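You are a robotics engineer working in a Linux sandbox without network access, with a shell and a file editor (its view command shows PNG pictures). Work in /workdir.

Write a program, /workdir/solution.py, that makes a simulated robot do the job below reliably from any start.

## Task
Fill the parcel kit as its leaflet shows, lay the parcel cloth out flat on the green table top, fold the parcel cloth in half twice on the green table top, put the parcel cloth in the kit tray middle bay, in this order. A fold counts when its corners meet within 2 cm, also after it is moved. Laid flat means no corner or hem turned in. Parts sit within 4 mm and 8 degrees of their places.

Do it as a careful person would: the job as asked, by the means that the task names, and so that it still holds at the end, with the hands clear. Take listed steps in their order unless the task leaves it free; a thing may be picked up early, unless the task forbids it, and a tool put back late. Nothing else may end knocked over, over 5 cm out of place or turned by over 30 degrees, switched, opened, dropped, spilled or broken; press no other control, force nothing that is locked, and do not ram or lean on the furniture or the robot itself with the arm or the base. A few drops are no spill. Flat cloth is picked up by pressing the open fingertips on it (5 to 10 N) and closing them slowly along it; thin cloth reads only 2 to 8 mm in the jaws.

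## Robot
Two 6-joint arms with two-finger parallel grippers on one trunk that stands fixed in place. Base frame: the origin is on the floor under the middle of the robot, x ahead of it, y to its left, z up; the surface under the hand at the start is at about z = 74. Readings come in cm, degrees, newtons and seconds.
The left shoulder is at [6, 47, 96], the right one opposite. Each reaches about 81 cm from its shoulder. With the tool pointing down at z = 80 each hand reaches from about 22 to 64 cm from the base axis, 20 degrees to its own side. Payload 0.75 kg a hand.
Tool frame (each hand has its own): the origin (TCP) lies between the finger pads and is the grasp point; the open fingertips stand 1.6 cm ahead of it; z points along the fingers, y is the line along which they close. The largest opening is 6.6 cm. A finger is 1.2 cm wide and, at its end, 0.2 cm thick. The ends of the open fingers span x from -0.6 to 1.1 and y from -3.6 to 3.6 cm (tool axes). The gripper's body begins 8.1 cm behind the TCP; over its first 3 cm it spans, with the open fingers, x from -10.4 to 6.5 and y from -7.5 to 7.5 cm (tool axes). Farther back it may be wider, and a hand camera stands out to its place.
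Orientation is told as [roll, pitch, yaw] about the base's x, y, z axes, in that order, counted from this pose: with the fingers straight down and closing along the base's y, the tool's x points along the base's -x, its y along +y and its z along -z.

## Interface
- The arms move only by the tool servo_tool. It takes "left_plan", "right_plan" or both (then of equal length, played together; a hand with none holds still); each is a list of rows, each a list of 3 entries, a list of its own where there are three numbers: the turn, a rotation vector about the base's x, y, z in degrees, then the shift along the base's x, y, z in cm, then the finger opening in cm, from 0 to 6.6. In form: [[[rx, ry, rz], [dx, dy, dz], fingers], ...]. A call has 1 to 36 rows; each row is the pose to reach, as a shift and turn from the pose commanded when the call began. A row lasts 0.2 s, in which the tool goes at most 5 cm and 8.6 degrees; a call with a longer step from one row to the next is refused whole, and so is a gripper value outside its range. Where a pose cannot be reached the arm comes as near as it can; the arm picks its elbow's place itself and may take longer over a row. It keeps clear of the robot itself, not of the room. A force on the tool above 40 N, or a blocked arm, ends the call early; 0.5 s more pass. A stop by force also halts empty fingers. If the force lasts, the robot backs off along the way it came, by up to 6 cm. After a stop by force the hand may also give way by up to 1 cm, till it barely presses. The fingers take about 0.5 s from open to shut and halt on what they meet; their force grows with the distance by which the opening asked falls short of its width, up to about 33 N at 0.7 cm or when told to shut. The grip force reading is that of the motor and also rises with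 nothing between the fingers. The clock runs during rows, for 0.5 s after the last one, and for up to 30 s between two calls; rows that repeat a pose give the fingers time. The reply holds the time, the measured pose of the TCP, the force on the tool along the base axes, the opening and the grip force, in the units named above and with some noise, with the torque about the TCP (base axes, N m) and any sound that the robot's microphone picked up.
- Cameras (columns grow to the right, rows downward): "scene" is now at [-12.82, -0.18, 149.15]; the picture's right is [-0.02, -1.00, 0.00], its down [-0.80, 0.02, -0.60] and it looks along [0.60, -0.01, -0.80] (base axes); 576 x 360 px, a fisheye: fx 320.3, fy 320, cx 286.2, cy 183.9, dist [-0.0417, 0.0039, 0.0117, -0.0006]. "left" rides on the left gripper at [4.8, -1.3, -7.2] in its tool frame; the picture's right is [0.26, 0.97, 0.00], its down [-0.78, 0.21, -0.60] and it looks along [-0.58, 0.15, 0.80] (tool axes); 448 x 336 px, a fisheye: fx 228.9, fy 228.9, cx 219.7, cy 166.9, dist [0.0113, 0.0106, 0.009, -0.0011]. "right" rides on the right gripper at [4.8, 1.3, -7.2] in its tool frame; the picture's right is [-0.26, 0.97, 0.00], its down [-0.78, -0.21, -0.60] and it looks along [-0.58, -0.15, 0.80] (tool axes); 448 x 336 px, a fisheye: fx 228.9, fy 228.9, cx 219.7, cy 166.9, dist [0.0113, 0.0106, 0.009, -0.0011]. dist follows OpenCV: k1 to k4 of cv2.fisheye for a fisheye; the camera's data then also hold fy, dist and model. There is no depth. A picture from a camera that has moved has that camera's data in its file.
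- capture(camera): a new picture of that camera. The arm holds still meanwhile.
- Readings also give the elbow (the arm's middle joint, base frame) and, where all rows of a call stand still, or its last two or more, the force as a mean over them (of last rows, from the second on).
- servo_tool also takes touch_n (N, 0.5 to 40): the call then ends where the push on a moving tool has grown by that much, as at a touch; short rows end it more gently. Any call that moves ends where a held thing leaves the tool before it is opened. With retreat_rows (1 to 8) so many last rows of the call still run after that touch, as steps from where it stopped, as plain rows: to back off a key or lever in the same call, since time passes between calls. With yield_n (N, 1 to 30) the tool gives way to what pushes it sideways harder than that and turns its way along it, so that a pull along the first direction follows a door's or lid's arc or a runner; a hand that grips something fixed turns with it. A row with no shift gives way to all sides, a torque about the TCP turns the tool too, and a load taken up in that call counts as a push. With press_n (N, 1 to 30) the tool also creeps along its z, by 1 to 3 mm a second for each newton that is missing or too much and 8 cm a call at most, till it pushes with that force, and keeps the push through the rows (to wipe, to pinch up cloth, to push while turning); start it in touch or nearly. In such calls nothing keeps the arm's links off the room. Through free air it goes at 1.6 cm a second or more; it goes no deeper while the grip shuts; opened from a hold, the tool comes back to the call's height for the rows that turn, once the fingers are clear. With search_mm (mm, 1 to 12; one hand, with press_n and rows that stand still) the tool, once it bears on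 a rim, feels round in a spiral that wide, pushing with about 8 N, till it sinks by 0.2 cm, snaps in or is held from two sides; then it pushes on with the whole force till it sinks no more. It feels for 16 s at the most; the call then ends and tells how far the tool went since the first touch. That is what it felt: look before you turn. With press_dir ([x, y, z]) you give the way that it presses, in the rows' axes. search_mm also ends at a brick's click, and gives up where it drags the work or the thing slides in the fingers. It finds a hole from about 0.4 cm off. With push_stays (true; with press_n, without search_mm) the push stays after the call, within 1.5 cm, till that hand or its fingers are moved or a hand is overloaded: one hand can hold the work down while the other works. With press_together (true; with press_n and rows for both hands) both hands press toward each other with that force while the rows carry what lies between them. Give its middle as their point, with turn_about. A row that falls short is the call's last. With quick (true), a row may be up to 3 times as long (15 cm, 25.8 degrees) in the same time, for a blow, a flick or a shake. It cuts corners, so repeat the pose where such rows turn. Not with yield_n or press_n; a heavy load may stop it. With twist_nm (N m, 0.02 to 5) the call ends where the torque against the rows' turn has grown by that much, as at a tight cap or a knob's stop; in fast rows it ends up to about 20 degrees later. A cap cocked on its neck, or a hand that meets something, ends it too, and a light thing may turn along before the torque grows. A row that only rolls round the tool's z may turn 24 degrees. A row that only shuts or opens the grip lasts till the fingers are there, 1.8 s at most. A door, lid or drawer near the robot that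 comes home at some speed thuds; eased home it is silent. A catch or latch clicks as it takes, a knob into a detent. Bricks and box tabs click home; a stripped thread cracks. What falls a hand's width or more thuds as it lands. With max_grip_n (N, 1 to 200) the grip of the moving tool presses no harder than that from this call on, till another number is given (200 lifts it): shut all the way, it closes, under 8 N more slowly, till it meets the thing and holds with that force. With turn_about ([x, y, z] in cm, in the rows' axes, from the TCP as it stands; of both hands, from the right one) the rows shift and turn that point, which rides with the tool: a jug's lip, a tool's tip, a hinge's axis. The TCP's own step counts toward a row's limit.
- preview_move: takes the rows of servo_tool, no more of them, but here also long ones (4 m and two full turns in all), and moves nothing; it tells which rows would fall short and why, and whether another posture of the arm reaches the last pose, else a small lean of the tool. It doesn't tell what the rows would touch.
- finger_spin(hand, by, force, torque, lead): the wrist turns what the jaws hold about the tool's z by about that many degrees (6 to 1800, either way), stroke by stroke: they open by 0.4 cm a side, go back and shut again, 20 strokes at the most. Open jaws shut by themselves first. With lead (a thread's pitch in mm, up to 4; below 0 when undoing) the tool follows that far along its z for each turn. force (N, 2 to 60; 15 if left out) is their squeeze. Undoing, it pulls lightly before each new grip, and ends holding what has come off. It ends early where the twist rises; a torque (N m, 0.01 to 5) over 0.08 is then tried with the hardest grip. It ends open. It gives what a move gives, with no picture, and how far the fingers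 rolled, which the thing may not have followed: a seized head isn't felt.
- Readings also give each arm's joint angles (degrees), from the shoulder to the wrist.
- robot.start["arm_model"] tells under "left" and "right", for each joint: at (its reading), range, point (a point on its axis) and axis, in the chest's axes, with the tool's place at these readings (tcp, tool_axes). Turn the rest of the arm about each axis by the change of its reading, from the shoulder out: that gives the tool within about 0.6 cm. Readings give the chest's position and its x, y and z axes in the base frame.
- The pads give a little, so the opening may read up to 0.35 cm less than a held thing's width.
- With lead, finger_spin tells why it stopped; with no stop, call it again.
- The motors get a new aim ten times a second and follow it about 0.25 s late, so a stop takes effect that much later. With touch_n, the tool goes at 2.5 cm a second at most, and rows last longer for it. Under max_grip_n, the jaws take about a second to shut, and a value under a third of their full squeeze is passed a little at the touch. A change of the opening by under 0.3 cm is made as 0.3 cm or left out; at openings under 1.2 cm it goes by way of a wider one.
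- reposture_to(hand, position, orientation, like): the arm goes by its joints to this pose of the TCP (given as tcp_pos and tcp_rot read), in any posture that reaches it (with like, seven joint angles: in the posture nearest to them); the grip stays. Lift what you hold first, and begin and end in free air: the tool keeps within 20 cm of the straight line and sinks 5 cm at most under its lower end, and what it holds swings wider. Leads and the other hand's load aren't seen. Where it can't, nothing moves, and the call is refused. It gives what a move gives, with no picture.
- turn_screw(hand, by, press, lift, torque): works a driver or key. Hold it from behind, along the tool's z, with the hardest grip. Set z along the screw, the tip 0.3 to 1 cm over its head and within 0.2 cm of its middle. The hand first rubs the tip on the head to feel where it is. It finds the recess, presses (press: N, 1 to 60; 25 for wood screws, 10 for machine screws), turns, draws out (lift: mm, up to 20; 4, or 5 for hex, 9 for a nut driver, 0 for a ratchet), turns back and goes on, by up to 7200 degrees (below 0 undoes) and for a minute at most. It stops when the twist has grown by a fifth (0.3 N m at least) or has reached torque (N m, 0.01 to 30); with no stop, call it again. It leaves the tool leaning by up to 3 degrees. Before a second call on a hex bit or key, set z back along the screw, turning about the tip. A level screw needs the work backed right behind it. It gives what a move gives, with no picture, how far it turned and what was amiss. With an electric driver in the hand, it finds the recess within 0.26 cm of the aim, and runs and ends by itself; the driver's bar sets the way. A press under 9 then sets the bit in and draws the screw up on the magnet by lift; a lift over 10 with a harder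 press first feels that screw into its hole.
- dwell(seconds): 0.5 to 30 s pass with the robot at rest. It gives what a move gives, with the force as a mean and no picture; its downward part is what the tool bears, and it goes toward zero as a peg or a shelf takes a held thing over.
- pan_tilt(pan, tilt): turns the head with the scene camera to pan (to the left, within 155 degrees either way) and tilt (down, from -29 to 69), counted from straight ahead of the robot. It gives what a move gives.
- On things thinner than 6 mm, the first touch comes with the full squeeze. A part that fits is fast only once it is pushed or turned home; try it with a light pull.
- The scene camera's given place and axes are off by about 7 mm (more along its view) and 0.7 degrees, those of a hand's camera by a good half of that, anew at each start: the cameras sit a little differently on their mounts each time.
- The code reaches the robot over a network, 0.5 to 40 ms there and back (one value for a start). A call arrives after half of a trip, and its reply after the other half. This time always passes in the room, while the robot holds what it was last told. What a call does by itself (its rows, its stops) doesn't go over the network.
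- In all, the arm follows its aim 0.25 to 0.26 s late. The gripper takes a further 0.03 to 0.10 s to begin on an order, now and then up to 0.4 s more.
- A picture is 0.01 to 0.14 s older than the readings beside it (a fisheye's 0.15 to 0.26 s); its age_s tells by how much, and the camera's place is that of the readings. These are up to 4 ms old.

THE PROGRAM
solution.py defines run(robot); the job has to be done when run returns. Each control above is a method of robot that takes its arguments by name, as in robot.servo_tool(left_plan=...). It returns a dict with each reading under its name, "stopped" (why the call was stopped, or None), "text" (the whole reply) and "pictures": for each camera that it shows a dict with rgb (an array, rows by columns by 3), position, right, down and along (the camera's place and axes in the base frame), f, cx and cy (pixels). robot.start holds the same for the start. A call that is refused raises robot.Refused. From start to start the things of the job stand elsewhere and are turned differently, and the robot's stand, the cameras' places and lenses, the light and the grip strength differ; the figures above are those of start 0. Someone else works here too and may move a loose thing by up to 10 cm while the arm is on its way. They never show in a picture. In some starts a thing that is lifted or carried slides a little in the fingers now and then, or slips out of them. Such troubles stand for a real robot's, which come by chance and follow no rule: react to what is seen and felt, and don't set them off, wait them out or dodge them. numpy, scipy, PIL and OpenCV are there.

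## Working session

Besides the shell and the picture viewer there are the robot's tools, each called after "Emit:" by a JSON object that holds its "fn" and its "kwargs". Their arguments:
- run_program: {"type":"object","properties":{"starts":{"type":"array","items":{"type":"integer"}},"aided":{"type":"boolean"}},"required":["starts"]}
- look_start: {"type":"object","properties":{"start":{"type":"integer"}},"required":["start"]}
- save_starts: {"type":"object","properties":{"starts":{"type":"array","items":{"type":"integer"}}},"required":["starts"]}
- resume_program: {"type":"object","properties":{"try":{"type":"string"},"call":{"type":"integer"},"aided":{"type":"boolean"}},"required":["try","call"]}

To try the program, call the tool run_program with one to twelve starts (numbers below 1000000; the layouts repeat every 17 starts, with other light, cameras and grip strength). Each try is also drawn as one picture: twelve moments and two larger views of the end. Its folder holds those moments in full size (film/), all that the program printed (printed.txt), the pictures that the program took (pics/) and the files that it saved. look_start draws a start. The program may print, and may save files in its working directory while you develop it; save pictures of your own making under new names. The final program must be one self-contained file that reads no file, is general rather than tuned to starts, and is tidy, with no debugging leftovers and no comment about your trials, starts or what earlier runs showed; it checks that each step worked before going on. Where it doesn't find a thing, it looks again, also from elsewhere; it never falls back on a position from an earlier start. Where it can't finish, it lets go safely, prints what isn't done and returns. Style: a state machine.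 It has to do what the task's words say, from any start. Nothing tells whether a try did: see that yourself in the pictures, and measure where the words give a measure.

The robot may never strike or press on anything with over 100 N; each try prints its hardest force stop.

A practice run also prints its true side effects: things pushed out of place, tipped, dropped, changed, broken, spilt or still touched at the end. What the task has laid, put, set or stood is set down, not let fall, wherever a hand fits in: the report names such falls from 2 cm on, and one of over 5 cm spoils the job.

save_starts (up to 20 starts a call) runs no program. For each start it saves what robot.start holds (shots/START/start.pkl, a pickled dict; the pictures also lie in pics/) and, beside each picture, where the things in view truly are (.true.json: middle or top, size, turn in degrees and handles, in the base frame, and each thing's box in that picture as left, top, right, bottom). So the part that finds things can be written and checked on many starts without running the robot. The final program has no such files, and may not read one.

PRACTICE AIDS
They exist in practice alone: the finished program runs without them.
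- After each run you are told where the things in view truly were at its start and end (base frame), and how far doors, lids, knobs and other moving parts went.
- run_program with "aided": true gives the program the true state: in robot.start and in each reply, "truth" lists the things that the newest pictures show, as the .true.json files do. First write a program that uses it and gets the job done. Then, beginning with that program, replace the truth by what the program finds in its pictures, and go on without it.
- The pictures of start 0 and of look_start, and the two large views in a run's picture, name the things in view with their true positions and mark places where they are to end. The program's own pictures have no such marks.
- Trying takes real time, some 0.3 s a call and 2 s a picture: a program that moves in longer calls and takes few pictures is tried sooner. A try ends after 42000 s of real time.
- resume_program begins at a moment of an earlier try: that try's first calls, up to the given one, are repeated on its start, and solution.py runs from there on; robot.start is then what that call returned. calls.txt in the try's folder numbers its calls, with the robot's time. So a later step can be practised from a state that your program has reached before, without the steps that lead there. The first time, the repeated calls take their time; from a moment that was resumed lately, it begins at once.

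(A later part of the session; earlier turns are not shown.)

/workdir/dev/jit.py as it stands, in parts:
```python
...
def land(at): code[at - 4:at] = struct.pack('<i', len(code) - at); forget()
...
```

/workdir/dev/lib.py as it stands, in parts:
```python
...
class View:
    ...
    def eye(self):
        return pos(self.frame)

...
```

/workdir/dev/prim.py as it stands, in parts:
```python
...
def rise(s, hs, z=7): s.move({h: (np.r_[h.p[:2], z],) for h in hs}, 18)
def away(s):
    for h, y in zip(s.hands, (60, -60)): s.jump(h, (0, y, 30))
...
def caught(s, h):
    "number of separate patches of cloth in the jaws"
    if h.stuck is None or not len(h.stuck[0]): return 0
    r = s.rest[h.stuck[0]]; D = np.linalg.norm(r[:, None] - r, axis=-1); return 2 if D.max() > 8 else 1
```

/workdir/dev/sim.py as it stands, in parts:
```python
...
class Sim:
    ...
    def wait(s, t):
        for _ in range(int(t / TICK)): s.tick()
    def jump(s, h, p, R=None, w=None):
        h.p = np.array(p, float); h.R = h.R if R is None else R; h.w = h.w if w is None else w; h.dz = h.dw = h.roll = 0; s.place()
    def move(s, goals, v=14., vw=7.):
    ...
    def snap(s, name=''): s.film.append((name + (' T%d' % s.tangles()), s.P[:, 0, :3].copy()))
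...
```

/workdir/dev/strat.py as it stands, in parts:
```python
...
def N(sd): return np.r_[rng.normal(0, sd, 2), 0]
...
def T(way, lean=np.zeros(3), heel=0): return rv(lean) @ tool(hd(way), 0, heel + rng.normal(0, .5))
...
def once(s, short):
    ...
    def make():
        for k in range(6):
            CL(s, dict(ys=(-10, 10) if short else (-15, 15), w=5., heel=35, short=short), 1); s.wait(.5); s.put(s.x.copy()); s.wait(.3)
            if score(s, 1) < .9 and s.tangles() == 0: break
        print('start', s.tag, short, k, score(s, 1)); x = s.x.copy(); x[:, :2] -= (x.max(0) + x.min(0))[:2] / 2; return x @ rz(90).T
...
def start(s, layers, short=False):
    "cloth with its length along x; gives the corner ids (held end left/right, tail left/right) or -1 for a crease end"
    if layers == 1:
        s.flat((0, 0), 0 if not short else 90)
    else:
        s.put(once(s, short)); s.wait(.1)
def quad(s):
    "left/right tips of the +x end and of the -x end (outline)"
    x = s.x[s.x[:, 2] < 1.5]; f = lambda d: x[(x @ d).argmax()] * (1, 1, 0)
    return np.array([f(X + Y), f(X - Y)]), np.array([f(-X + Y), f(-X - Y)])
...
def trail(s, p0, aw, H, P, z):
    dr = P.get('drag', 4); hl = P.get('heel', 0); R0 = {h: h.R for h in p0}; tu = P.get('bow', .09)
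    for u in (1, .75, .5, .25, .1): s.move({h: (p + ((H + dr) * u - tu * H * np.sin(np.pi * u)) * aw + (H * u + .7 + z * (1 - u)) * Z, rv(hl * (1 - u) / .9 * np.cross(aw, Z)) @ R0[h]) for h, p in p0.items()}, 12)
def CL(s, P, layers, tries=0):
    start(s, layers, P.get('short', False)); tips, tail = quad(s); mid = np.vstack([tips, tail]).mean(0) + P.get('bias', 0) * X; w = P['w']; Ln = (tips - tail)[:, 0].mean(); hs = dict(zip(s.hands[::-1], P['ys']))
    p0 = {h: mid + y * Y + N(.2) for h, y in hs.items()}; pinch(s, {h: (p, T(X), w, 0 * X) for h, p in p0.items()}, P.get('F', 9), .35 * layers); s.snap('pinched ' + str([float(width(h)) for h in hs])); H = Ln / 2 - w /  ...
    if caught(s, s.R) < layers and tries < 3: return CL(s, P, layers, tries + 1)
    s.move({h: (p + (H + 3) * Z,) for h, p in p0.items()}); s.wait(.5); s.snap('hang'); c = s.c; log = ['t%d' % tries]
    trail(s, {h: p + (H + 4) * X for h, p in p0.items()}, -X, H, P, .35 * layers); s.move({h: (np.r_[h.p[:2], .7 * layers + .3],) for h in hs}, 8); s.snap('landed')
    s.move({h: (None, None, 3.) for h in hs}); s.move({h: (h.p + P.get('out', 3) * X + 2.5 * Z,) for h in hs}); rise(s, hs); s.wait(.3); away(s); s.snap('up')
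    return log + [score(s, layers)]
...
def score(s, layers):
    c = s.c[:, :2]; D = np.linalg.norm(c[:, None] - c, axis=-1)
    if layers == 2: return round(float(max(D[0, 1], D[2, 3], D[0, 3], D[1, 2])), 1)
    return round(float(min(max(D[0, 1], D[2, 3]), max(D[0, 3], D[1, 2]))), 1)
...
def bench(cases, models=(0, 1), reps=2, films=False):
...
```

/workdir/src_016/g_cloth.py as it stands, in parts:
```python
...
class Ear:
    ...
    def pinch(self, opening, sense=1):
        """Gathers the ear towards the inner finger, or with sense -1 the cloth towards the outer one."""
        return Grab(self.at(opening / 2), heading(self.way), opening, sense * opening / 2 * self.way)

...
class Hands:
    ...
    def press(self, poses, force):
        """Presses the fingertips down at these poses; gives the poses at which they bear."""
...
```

View /workdir/pics/a.png

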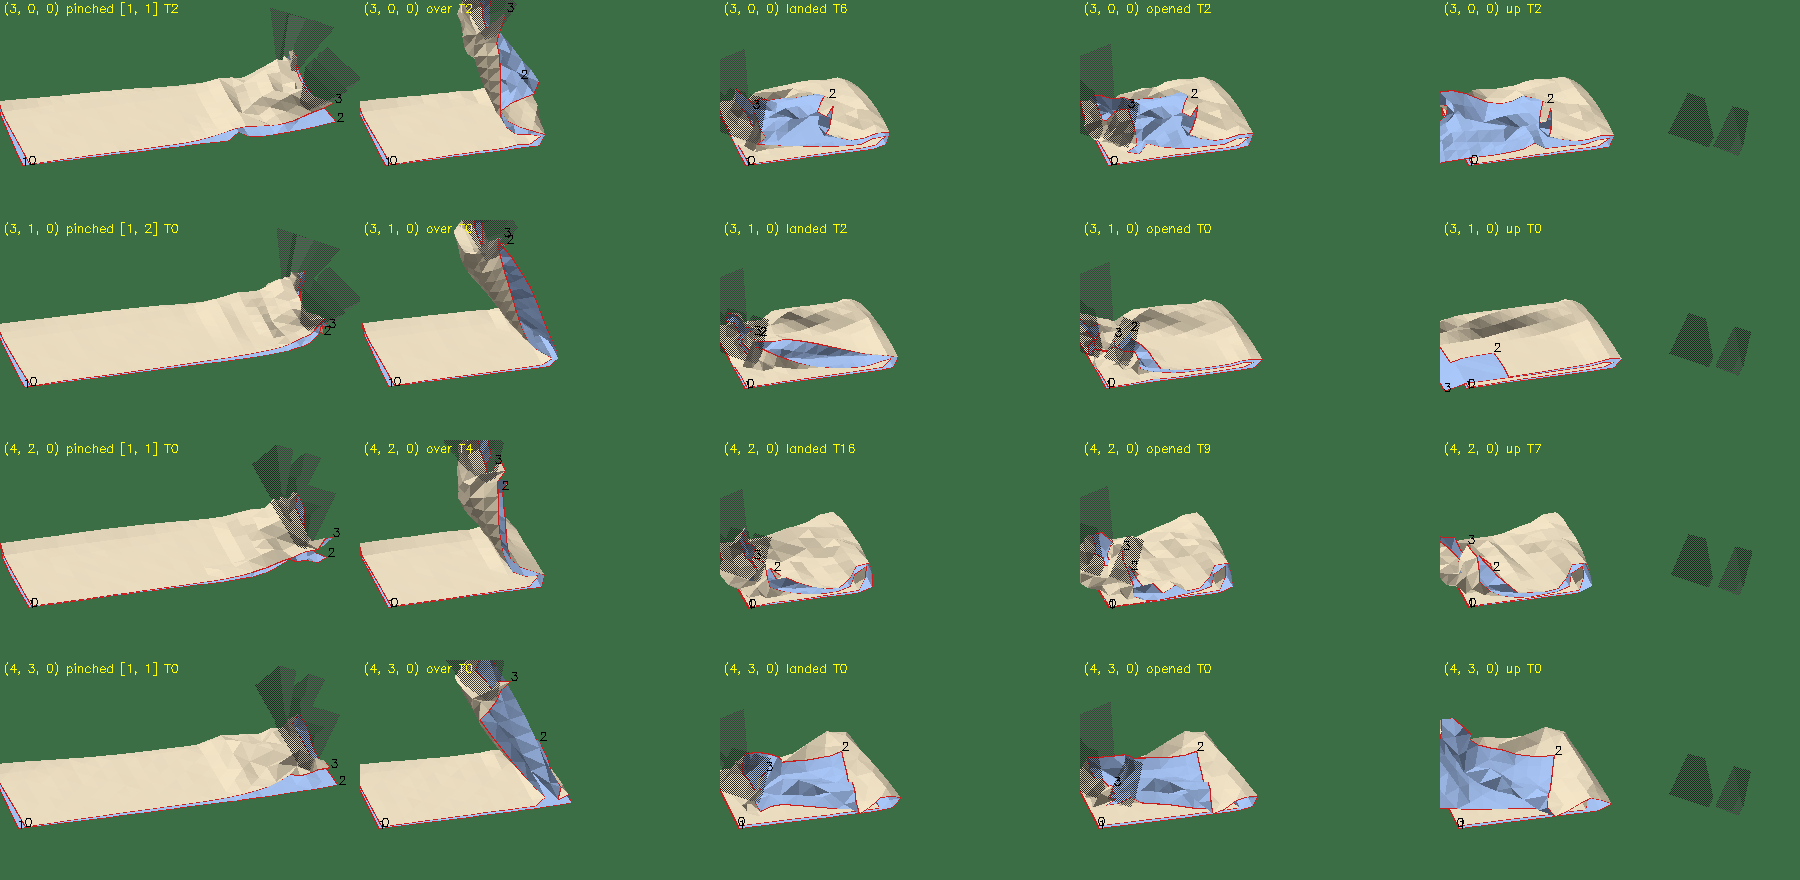

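```bash
cd /workdir/dev && cat >> strat.py <<'E'
def gather(s, P, sx=-1):
    "abuts the end hems against the outer finger near the corners, lets go without undoing"
    h = s.R; c = s.c; x = (c[:, 0] * sx).max() * sx; y = np.median(c[:, 1]) + P.get('gy', 2.); w = 6.5; way = -sx * X; g = P.get('gw', 2.5)
    s.jump(h, (x - sx * (w / 2 - .6), y, 4.5), T(way), w); press(s, {h: (h.p, None)}, 8, .7); s.move({h: (h.p - (w - g) / 2 * way, None, g)}); s.wait(.1); s.snap('gathered'); rise(s, [h]); s.wait(.3); away(s); s.snap('left')
    return score(s, 2)
def rel(s): c = s.c; c = c[np.argsort(c[:, 2])]; return ' '.join('%.1f,%.1f' % tuple(p[:2] - c[0, :2]) for p in c[1:]).join('[]')
def GA(s, P, layers):
    r = P['f'](s, P, layers); r.append(rel(s))
    if score(s, 2) < 6: r.append(gather(s, P))
    return r
def CE(s, P, layers, tries=0):
    "crease-lift by the side edges, closing across the strip"
    start(s, layers, P.get('short', False)); tips, tail = quad(s); mid = np.vstack([tips, tail]).mean(0) + P.get('bias', 0) * X; w = P['w']; Ln = (tips - tail)[:, 0].mean(); half = (tips[0] - tips[1] + tail[0] - tail[1])[1] / 4
    g = {s.R: (mid - (half - w / 2) * Y + N(.2), T(Y), w, w / 2 * Y), s.L: (mid + (half - 1.5) * Y + N(.2), T(X), 5., 0 * X)}; pinch(s, g, 9, .35 * layers); s.snap('pinched'); hs = list(g)
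    if caught(s, s.R) < layers and tries < 3: return CE(s, P, layers, tries + 1)
    p0 = {h: h.p * (1, 1, 0) for h in hs}; H = Ln / 2 - 1; s.move({h: (p + (H + 3) * Z,) for h, p in p0.items()}); s.wait(.5); s.snap('hang')
    trail(s, {h: p + (H + 4) * X for h, p in p0.items()}, -X, H, P, .35 * layers); s.move({h: (np.r_[h.p[:2], .7 * layers + .3],) for h in hs}, 8); s.snap('landed')
    s.move({h: (None, None, 3.) for h in hs}); s.move({h: (h.p + 3 * X + 2.5 * Z,) for h in hs}); rise(s, hs); s.wait(.3); away(s); s.snap('up')
    return ['t%d' % tries, score(s, layers)]
def IDEAL(s, P, layers):
    "edge grips on both corners"
    start(s, layers, P.get('short', False)); tips, tail = quad(s); p0 = {}; land = {}
    for h, t, l, a in zip(s.hands, tips, tail, (-Y, Y)):
        p0[h] = t - 1.5 * X + 1.2 * a; land[h] = l + 1.5 * X + 1.2 * a; s.jump(h, p0[h] + 40 * Z, np.eye(3), -.7); i = np.flatnonzero((np.abs(s.x - t)[:, :2] < 2).all(1)); h.stuck = i, s.x[i] - h.tip
    r = (p0[s.R] - land[s.R])[0] / 2
    for u in (.1, .2, .3, .4, .5, .6, .7, .8, .92, 1):
        a = np.pi * u; R = rv(-135 * u * Y); s.move({h: (p0[h] + (land[h] - p0[h]) * (1 - np.cos(a)) / 2 + (.8 * r * np.sin(a) + 1.5 * u) * Z + 40 * R @ Z, R) for h in p0}, 60)
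    s.snap('landed'); away(s); s.L.w = s.R.w = 3; s.wait(.5); s.snap('up'); return [score(s, layers)]
E
cat > s3.py <<'E'
from strat import *
one=dict(w=5.5,ang=(None,0),m=((0,0),(0,4.5))); W=[(0,(0,2.5),11),(0,(0,2.5),5.5)]
bench([(GA,dict(f=IDEAL),2),(GA,dict(f=IDEAL,short=True),2),(GA,dict(f=CE,w=5.5),2),(GA,dict(f=CE,w=5.5,short=True),2),
(GA,dict(f=F,wipes=W,**one),2),(GA,dict(f=F,wipes=W,heel=40,out=(4,4),**one),2),
(GA,dict(f=F,wipes=W,w=5.5,ang=(0,0),m=((0,1.5),(0,1.5)),heel=40,out=(4,4)),2),
(GA,dict(f=U,**one),2),(GA,dict(f=U,w=5.5,ang=(0,0),m=((0,1.5),(0,1.5))),2),(GA,dict(f=U,w=5.5,ang=(0,0),m=((0,1.5),(0,1.5)),short=True),2),
(GA,dict(f=CL,ys=(-9,8.5),w=6.2,heel=35,short=True,bias=-1.),2),(GA,dict(f=CL,ys=(-6,5.5),w=6.2,heel=35,bias=-1.),2)],reps=1,models=(0,1,2,3))
E
rm /tmp/state_once1_*; sed -i 's/ys=(-10, 10) if short/ys=(-13, 13) if short/' strat.py; nohup python3 s3.py > s3.out 2>&1 &
cd /workdir; cat src/g_cloth.py
```

```text
# ---------------------------------------------------------------- handling cloth

LEANS = np.array([np.zeros(3)] + [angle * axis for angle in (12, 24, 36, 48) for axis in ring(12)])
LEANED = np.array([rot(lean) for lean in LEANS])


def trailing(end, away, length, drag, slack=0.0):
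    """Stops that lay hanging cloth down so that it trails from just short of end in the direction away.

    Its tail is dragged a little; the slack is piled up halfway along.
    """
    shares, piled = np.array([[1.0, 1.0, 0.75, 0.5, 0.5, 0.25, 0.1], [1, 1, 1, 1, 0, 0, 0]])[..., None]
    length -= slack
    stops = (end + ((length + drag) * shares - 0.09 * length * np.sin(np.pi * shares)) * away
             + (length * shares + slack * piled + 0.7) * Z)
    stops[0] += 2.5 * Z
    return stops


def upright_yaw(T):
    return heading(swing(T[:3, 2], -Z) @ T[:3, 1]) - 90


def contact(T):
    """The point of the shut fingertips that bears on the table at this pose, in the tool's axes."""
    return PAD - 0.85 * np.clip(T[..., 2, :1] / 0.2, -1, 1) * X


class Grab:
    """A pinch: the open fingertips stand about a point, and the hand moves on by its draw while they shut.

    They close along a heading, give or take the slack; the hand heels over as much as the draw slopes.
    The cloth is then carried through the stops (places for the fingertips, with the hand's spins about
    the vertical) to the landing, a pinch that is undone.
    """

    def __init__(self, point, closing, opening, draw=np.zeros(3), slack=0):
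        self.point, self.closing, self.opening, self.draw, self.slack = point, closing, opening, draw, slack
        self.stops, self.spins, self.landing = (), (), None

    @property
    def shut(self):
        return self.point + self.draw

    def attitudes(self, yaw):
        """The orientations of the tool that serve at this yaw, and their costs."""
        pitches = np.arange(-48, 49, 4)
        return swing(self.draw * (1, 1, 0), self.draw) @ tool(yaw, pitches), (pitches / 28) ** 2

    def widen(self, by):
        """Opens it wider, on the side to which the hand draws; tells how far that moves the shut fingers."""
        by = min(by, OPEN - self.opening)
        shift = by / 2 * unit(self.draw)
        self.point, self.draw, self.opening = self.point + shift, self.draw + shift, self.opening + by
        return 2 * shift


class Brush(Grab):
    """A landing above the cloth, for which the hand may lean any way that keeps the following finger low."""

    def attitudes(self, yaw):
        R = LEANED @ tool(yaw)
        return R, (norm(LEANS) / 28) ** 2 + 12 * np.maximum(0, R[:, :, 2] @ unit(self.draw))


class Ear:
    """A corner whose edges run along and across, with a line that leads into the cloth from so far inside them."""

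    PIN = 4.3

    def __init__(self, tip, along, across, angle, margins):
        self.tip, self.along, self.across = tip, along, across
        self.start = tip + np.dot(margins, (along, across))
        self.way = turn(2, angle)[:2, 0] @ (along, across)

    def at(self, depth):
        return self.start + depth * self.way

    def pinch(self, opening, sense=1):
        """Gathers the ear towards the inner finger, or with sense -1 the cloth towards the outer one."""
        return Grab(self.at(opening / 2), heading(self.way), opening, sense * opening / 2 * self.way)

    def brush(self, depth, layers):
        """Lets go of a pleat at this depth, just above so many layers, and pushes it over outward."""
        gap = 1.8 + 0.2 * layers
        end = self.PIN - OPEN + gap / 2
        return Brush(self.at(end) + dbg.V.get('skim', 0.38) * layers * Z, heading(self.way), gap, (depth - end) * self.way)

    def wipe(self, depth=PIN):
        """Undoing this pinch pins the cloth with the inner finger, and sweeps the outer one lightly over the ear."""
        return Grab(self.at(depth - OPEN / 2), heading(self.way), OPEN, OPEN / 2 * (self.way - dbg.V.get('heel', 0.026) * Z))


class Hands:
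    """Pinches cloth with one hand or both, carries it and lays it down."""

    def __init__(self, rig, cloth):
        self.rig, self.cloth = rig, cloth

    @property
    def holding(self):
        return [arm for arm in self.rig.arms if arm.grip == 0 and not arm.load and arm.width > 0.07]

    # ------------------------------------------------------------ planning

    def stances(self, arm, point, yaw):
        """Poses and costs for holding the fingertips at a point."""
        R = LEANED @ tool(yaw)
        poses = pose(point - R @ PAD, R)
        return poses, (norm(LEANS) / 30) ** 2 + self.rig.effort(arm, poses, poses, 1.5, [self.cloth])

    def footings(self, arm, grab, yaw):
        """For each yaw about this one: that yaw, and poses and costs for the shut fingers."""
        for off in range(-grab.slack, grab.slack + 1, 15):
            R, costs = grab.attitudes(yaw + off)
            poses = pose(grab.point, R) @ pose(-contact(R))
            poses[:, 2, 3] += grab.point[2] - lowest_tip(poses, grab.opening)
            efforts = self.rig.effort(arm, poses, shifted(poses, 5 * Z), grab.opening, [self.cloth])
            if grab.draw.any():
                poses = shifted(poses, grab.draw)
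                efforts = np.maximum(efforts, self.rig.effort(arm, poses, poses, 1.5, [self.cloth]))
            yield yaw + off, poses, costs + (off / 25) ** 2 + efforts

    def pinches(self, arm, grab):
        return [entry for flip in (-90, 90) for entry in self.footings(arm, grab, grab.closing + flip)
                if np.isfinite(entry[2]).any()]

    def landings(self, arm, grab, yaw):
        """Poses and costs for undoing this pinch, for a hand that comes with about this yaw."""
        _, poses, costs = zip(*self.footings(arm, grab, yaw + wrap(grab.closing + 90 - yaw, 180)))
        return np.concatenate(poses), np.concatenate(costs)

    def ease(self, arm, grab):
        return min((costs.min() for _, _, costs in self.pinches(arm, grab)), default=np.inf)

    def courses(self, arm, grab):
        """For each yaw at which the hand can pinch: the poses and costs at the pinch, each stop and the landing."""
        for yaw, poses, costs in self.pinches(arm, grab):
            last = [self.landings(arm, grab.landing, yaw + grab.spins[-1])] if grab.landing else []
            course = [(poses, costs)]
            for stop, spin in zip(grab.stops, grab.spins):
                if all(np.isfinite(costs).any() for _, costs in course + last):
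                    course.append(self.stances(arm, stop, yaw + spin))
            if all(np.isfinite(costs).any() for _, costs in course + last):
                yield course + last

    def together(self, choices, before):
        """The cheapest cost and poses, one of each hand's choices, that keep the hands apart."""
        ranked = []
        for arm, (poses, costs) in choices.items():
            if before:
                jumps = np.abs(arm.ik(poses)[0] - arm.ik(before[arm])[0]).max(1)
                costs = np.where(jumps < 150, costs + norm(poses[:, :3, 2] - before[arm][:3, 2]), np.inf)
            best = np.argsort(costs)[:min(28, np.isfinite(costs).sum())]
            centres, radii = arm.balls(poses[best], 2.5)
            ranked.append([(costs[k], poses[k], (own, radii)) for k, own in zip(best, centres)])
        for entries in sorted(itertools.product(*ranked), key=lambda entries: sum(e[0] for e in entries)):
            if len(entries) == 1 or apart(entries[0][2], entries[1][2]) > 2.0:
                return sum(e[0] for e in entries), {arm: e[1] for arm, e in zip(choices, entries)}
        return np.inf, None

    def plan(self, grabs):
        """The cost, and the hands' poses at the pinch, each stop and the landing."""
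        def least(courses):
            return sum(costs.min() * (0.2 if k else 1) for course in courses for k, (_, costs) in enumerate(course))

        best = (np.inf, None)
        options = itertools.product(*(list(self.courses(arm, grab)) for arm, grab in grabs.items()))
        for courses in sorted(options, key=least)[:25]:
            total, plan = 0, []
            for choices in zip(*courses):
                if max(total, least(courses)) < best[0]:
                    cost, poses = self.together(dict(zip(grabs, choices)), plan and plan[-1])
                    total += cost * (0.2 if plan else 1)
                    plan.append(poses)
            if len(plan) == len(courses[0]) and total < best[0]:
                best = (total, plan)
        return best

    def onward(self, stops, landings=None):
        """The poses that take the hands on through these stops, and to their landings; None if there are none."""
        yaws = {arm: upright_yaw(arm.tcp) for arm in stops}
        steps = [{arm: self.stances(arm, point, yaws[arm]) for arm, point in zip(stops, points)}
                 for points in zip(*stops.values())]
        if landings:
            steps.append({arm: self.landings(arm, grab, yaws[arm]) for arm, grab in landings.items()})
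        plan = [{arm: arm.tcp for arm in stops}]
        for choices in steps:
            plan.append(self.together(choices, plan[-1])[1])
            if not plan[-1]:
                return None
        return plan[1:]

    # ------------------------------------------------------------ moving

    def staging(self, arm, T, away):
        """A pose in free air, farther from the other hand, from which the tool glides to T."""
        poses = np.array([shifted(T, 1.5 * away + back * unit(arm.shoulder - pos(T)) + up * Z)
                          for back, up in ((5, 3), (5, 8), (2.5, 8), (0, 8))] + [T])
        ways = np.array([shifted(T, share * (pos(poses) - pos(T))) for share in (1, 0.7, 0.4)])
        gaps = self.rig.clearance(arm, ways.reshape(-1, 4, 4), alone=True).reshape(3, -1) + [[0], [0.5], [1]]
        return poses[np.where(arm.ik(poses)[1] > 0, np.minimum(gaps.min(0), 2.0), -np.inf).argmax()]

    def hover(self, poses, openings):
        """Brings the hands over these poses, and parks a hand that has none."""
        for arm, opening in openings.items():
            arm.grip = opening
        above = {arm: shifted(T, 5 * Z) for arm, T in poses.items()}
        goals = {arm: arm.park for arm in self.rig.arms if norm(pos(arm.tcp) - pos(arm.park)) > 3} | above
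        crowded = len(above) == 2 and apart(*(arm.balls(T, OPEN) for arm, T in above.items())) < 7
        if crowded:
            middle = np.mean([pos(T) for T in above.values()], 0)
            goals = {arm: self.staging(arm, T, unit(pos(T) - middle)) for arm, T in above.items()}
        self.rig.go_all(goals)
        if crowded:
            self.rig.glide({arm: [T] for arm, T in above.items()})

    def press(self, poses, force):
        """Presses the fingertips down at these poses; gives the poses at which they bear."""
        def push(poses):
            self.rig.must({arm: np.array([arm.pressing(arm.ik(T)[0], share * force) for share in (0, 0.4, 0.8, 1)])
                           for arm, T in poses.items()}, free=False, cloth="pressed")

        self.rig.glide({arm: [shifted(T, 0.3 * Z)] for arm, T in poses.items()}, 0.6, free=False, cloth="held")
        push(poses)
        gaps = {arm: arm.tcp[2, 3] - T[2, 3] for arm, T in poses.items()}
        others = {arm: shifted(poses[arm], (gap - 0.1 * (gap > 0)) * Z) for arm, gap in gaps.items() if abs(gap - 0.05) > 0.25}
        if others:
            push(others)
        log('pressed', [(pos(a.tcp) - pos(T), a.force, a.tcp[2, 1] * 57, a.tcp[2, 0] * 57) for a, T in poses.items()])  # DBG
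        return poses | others

    def stroke(self, poses, moves, openings, force):
        """Presses the fingertips down and draws them along, while they slowly go to these openings."""
        poses = self.press(poses, force)
        rows = int(max(abs(openings[arm] - arm.width) for arm in poses) / 0.35) + 1
        shares = np.linspace(0, 1, rows + 1)[1:, None]
        paths = {arm: np.array([arm.pressing(q, force) for q in arm.ik(shifted(T, shares * moves[arm]))[0]])
                 for arm, T in poses.items()}
        self.rig.must(paths, free=False, openings=openings, cloth="pressed", max_grip_n=200)
        log('stroked', [(pos(a.tcp) - pos(T) - moves[a], a.force, a.width) for a, T in poses.items()])  # DBG

    def lift(self, arms, height):
        """Raises the fingertips to this height, whether or not the pleats stay in them."""
        self.rig.glide({arm: [shifted(arm.tcp, (TABLE + height - lowest_tip(arm.tcp)) * Z)] for arm in arms},
                       0.9, free=False, cloth="held")

    def take(self, grabs, poses, least, force=9):
        """Pinches until each hand holds cloth of at least its given thickness."""
        for attempt in range(4):
            starts = {arm: shifted(T, -grabs[arm].draw) for arm, T in poses.items()}
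            self.rig.glide({arm: [shifted(T, Z)] for arm, T in starts.items()})
            self.stroke(starts, {arm: grabs[arm].draw for arm in poses}, dict.fromkeys(poses, 0), force + attempt)
            self.lift(poses, 2.0)
            log('lifted', attempt, [(a.name, grabs[a].opening, a.width) for a in poses]); dbg.shots(self, 'pinched')  # DBG
            poses = {arm: T for arm, T in poses.items() if arm.width < (least[arm] if attempt < 2 else 0.07)}
            if not poses:
                return
            if any(grabs[arm].draw.any() for arm in poses):
                self.undo(grabs, poses)
            poses = {arm: shifted(T, grabs[arm].widen(0.5)) for arm, T in poses.items()}
            self.rig.fingers({arm: grabs[arm].opening for arm in poses})
        raise Retry("a pinch caught no cloth")

    def carry(self, plan, step=2.0, free=False):
        if not plan:
            raise Retry("the hands cannot carry the cloth that way")
        self.rig.glide({arm: [poses[arm] for poses in plan] for arm in plan[0]}, step, free=free, cloth="held")
        if len(self.holding) < len(plan[0]):
            raise Retry("the cloth has left the fingers")

    def stretch(self, poses):
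        """Draws the hands apart along y until the cloth holds them back; tells how far apart they are then."""
        left, right = self.rig.arms
        for _ in range(22):
            poses = {left: shifted(poses[left], 0.8 * Y), right: shifted(poses[right], -0.8 * Y)}
            self.carry([poses], 1.0)
            span = norm(apply(left.tcp, PAD) - apply(right.tcp, PAD))
            if (poses[left] - poses[right] - left.tcp + right.tcp)[1, 3] > 0.6 or span > 41:
                break
        return span

    def undo(self, grabs, poses):
        """Opens the fingers while they press, which smooths the cloth between them."""
        self.stroke(poses, {arm: -grabs[arm].draw for arm in poses}, {arm: grabs[arm].opening for arm in poses}, 6)
        self.lift(poses, 1.8)

    def lay(self, grabs, plan):
        """Carries the cloth along the plan, undoes the pinches at its end, and draws the hands back."""
        self.carry(plan and plan[:-1] + [{arm: shifted(T, up * Z) for arm, T in plan[-1].items()} for up in (2.4, 0.9)], 1.7)
        dbg.shots(self, 'landing')  # DBG
        if dbg.V.get('plain stow') and len(grabs) == 1: (a, T), = plan[-1].items(); self.rig.must({a: a.line(a.tcp, shifted(T, 0.9 * Z - grabs[a].draw * .4), .5)}, free=False, openings={a: 2.6}, cloth='held'); return self.rig.glide({a: [shifted(a.tcp, 9 * Z)]})  # DBG
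        self.undo(grabs, plan[-1])
        self.rig.glide({arm: [shifted(arm.tcp, 7 * Z)] for arm in grabs})

    def flip(self, brushes, poses, pads):
        """Lets go of the pleats, which these points of the fingertips hold, and brushes them over."""
        landings = {arm: shifted(T, (brushes[arm].shut - apply(T, pads[arm])) * (1, 1, 0)) for arm, T in poses.items()}
        self.carry([{arm: shifted(T, 1.5 * Z) for arm, T in landings.items()}, landings], 1.2)
        log('landed', [pos(a.tcp) - pos(T) for a, T in landings.items()]); dbg.shots(self, 'landing')  # DBG
        self.rig.fingers({arm: brush.opening for arm, brush in brushes.items()}, step=0.8)
        dbg.shots(self, 'opened')  # DBG
        self.rig.glide({arm: [shifted(T, -brushes[arm].draw)] for arm, T in poses.items()}, 0.7, free=False, cloth="held")
        self.lift(poses, 7.0)
        dbg.shots(self, 'skimmed')  # DBG

    def wipe(self, wipes):
        """Makes one wipe or two: at once if the first suits the left hand and the second the right, else in turn."""
        groups = [dict(zip(self.rig.arms, wipes))]
        if len(wipes) < 2 or self.plan(groups[0])[0] > 4:
            groups = [{min(self.rig.arms, key=lambda arm: self.ease(arm, wipe) + norm(pos(arm.tcp) - wipe.point) / 30): wipe}
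                      for wipe in wipes]
        for group in groups:
            plan = self.plan(group)[1]
            log('wipe', [a.name for a in group], plan and list(plan[0].values()))  # DBG
            if plan:
                self.hover(plan[0], dict.fromkeys(group, 0))
                self.undo(group, plan[0])
                self.lift(group, 7.0)
                dbg.shots(self, 'wiped')  # DBG

    def release(self, arms):
        self.rig.fingers({arm: 4.0 for arm in arms}, step=1.5)
        self.rig.glide({arm: [shifted(arm.tcp, 2 * Z), shifted(arm.tcp, 9 * Z)] for arm in arms}, 1.8)
```

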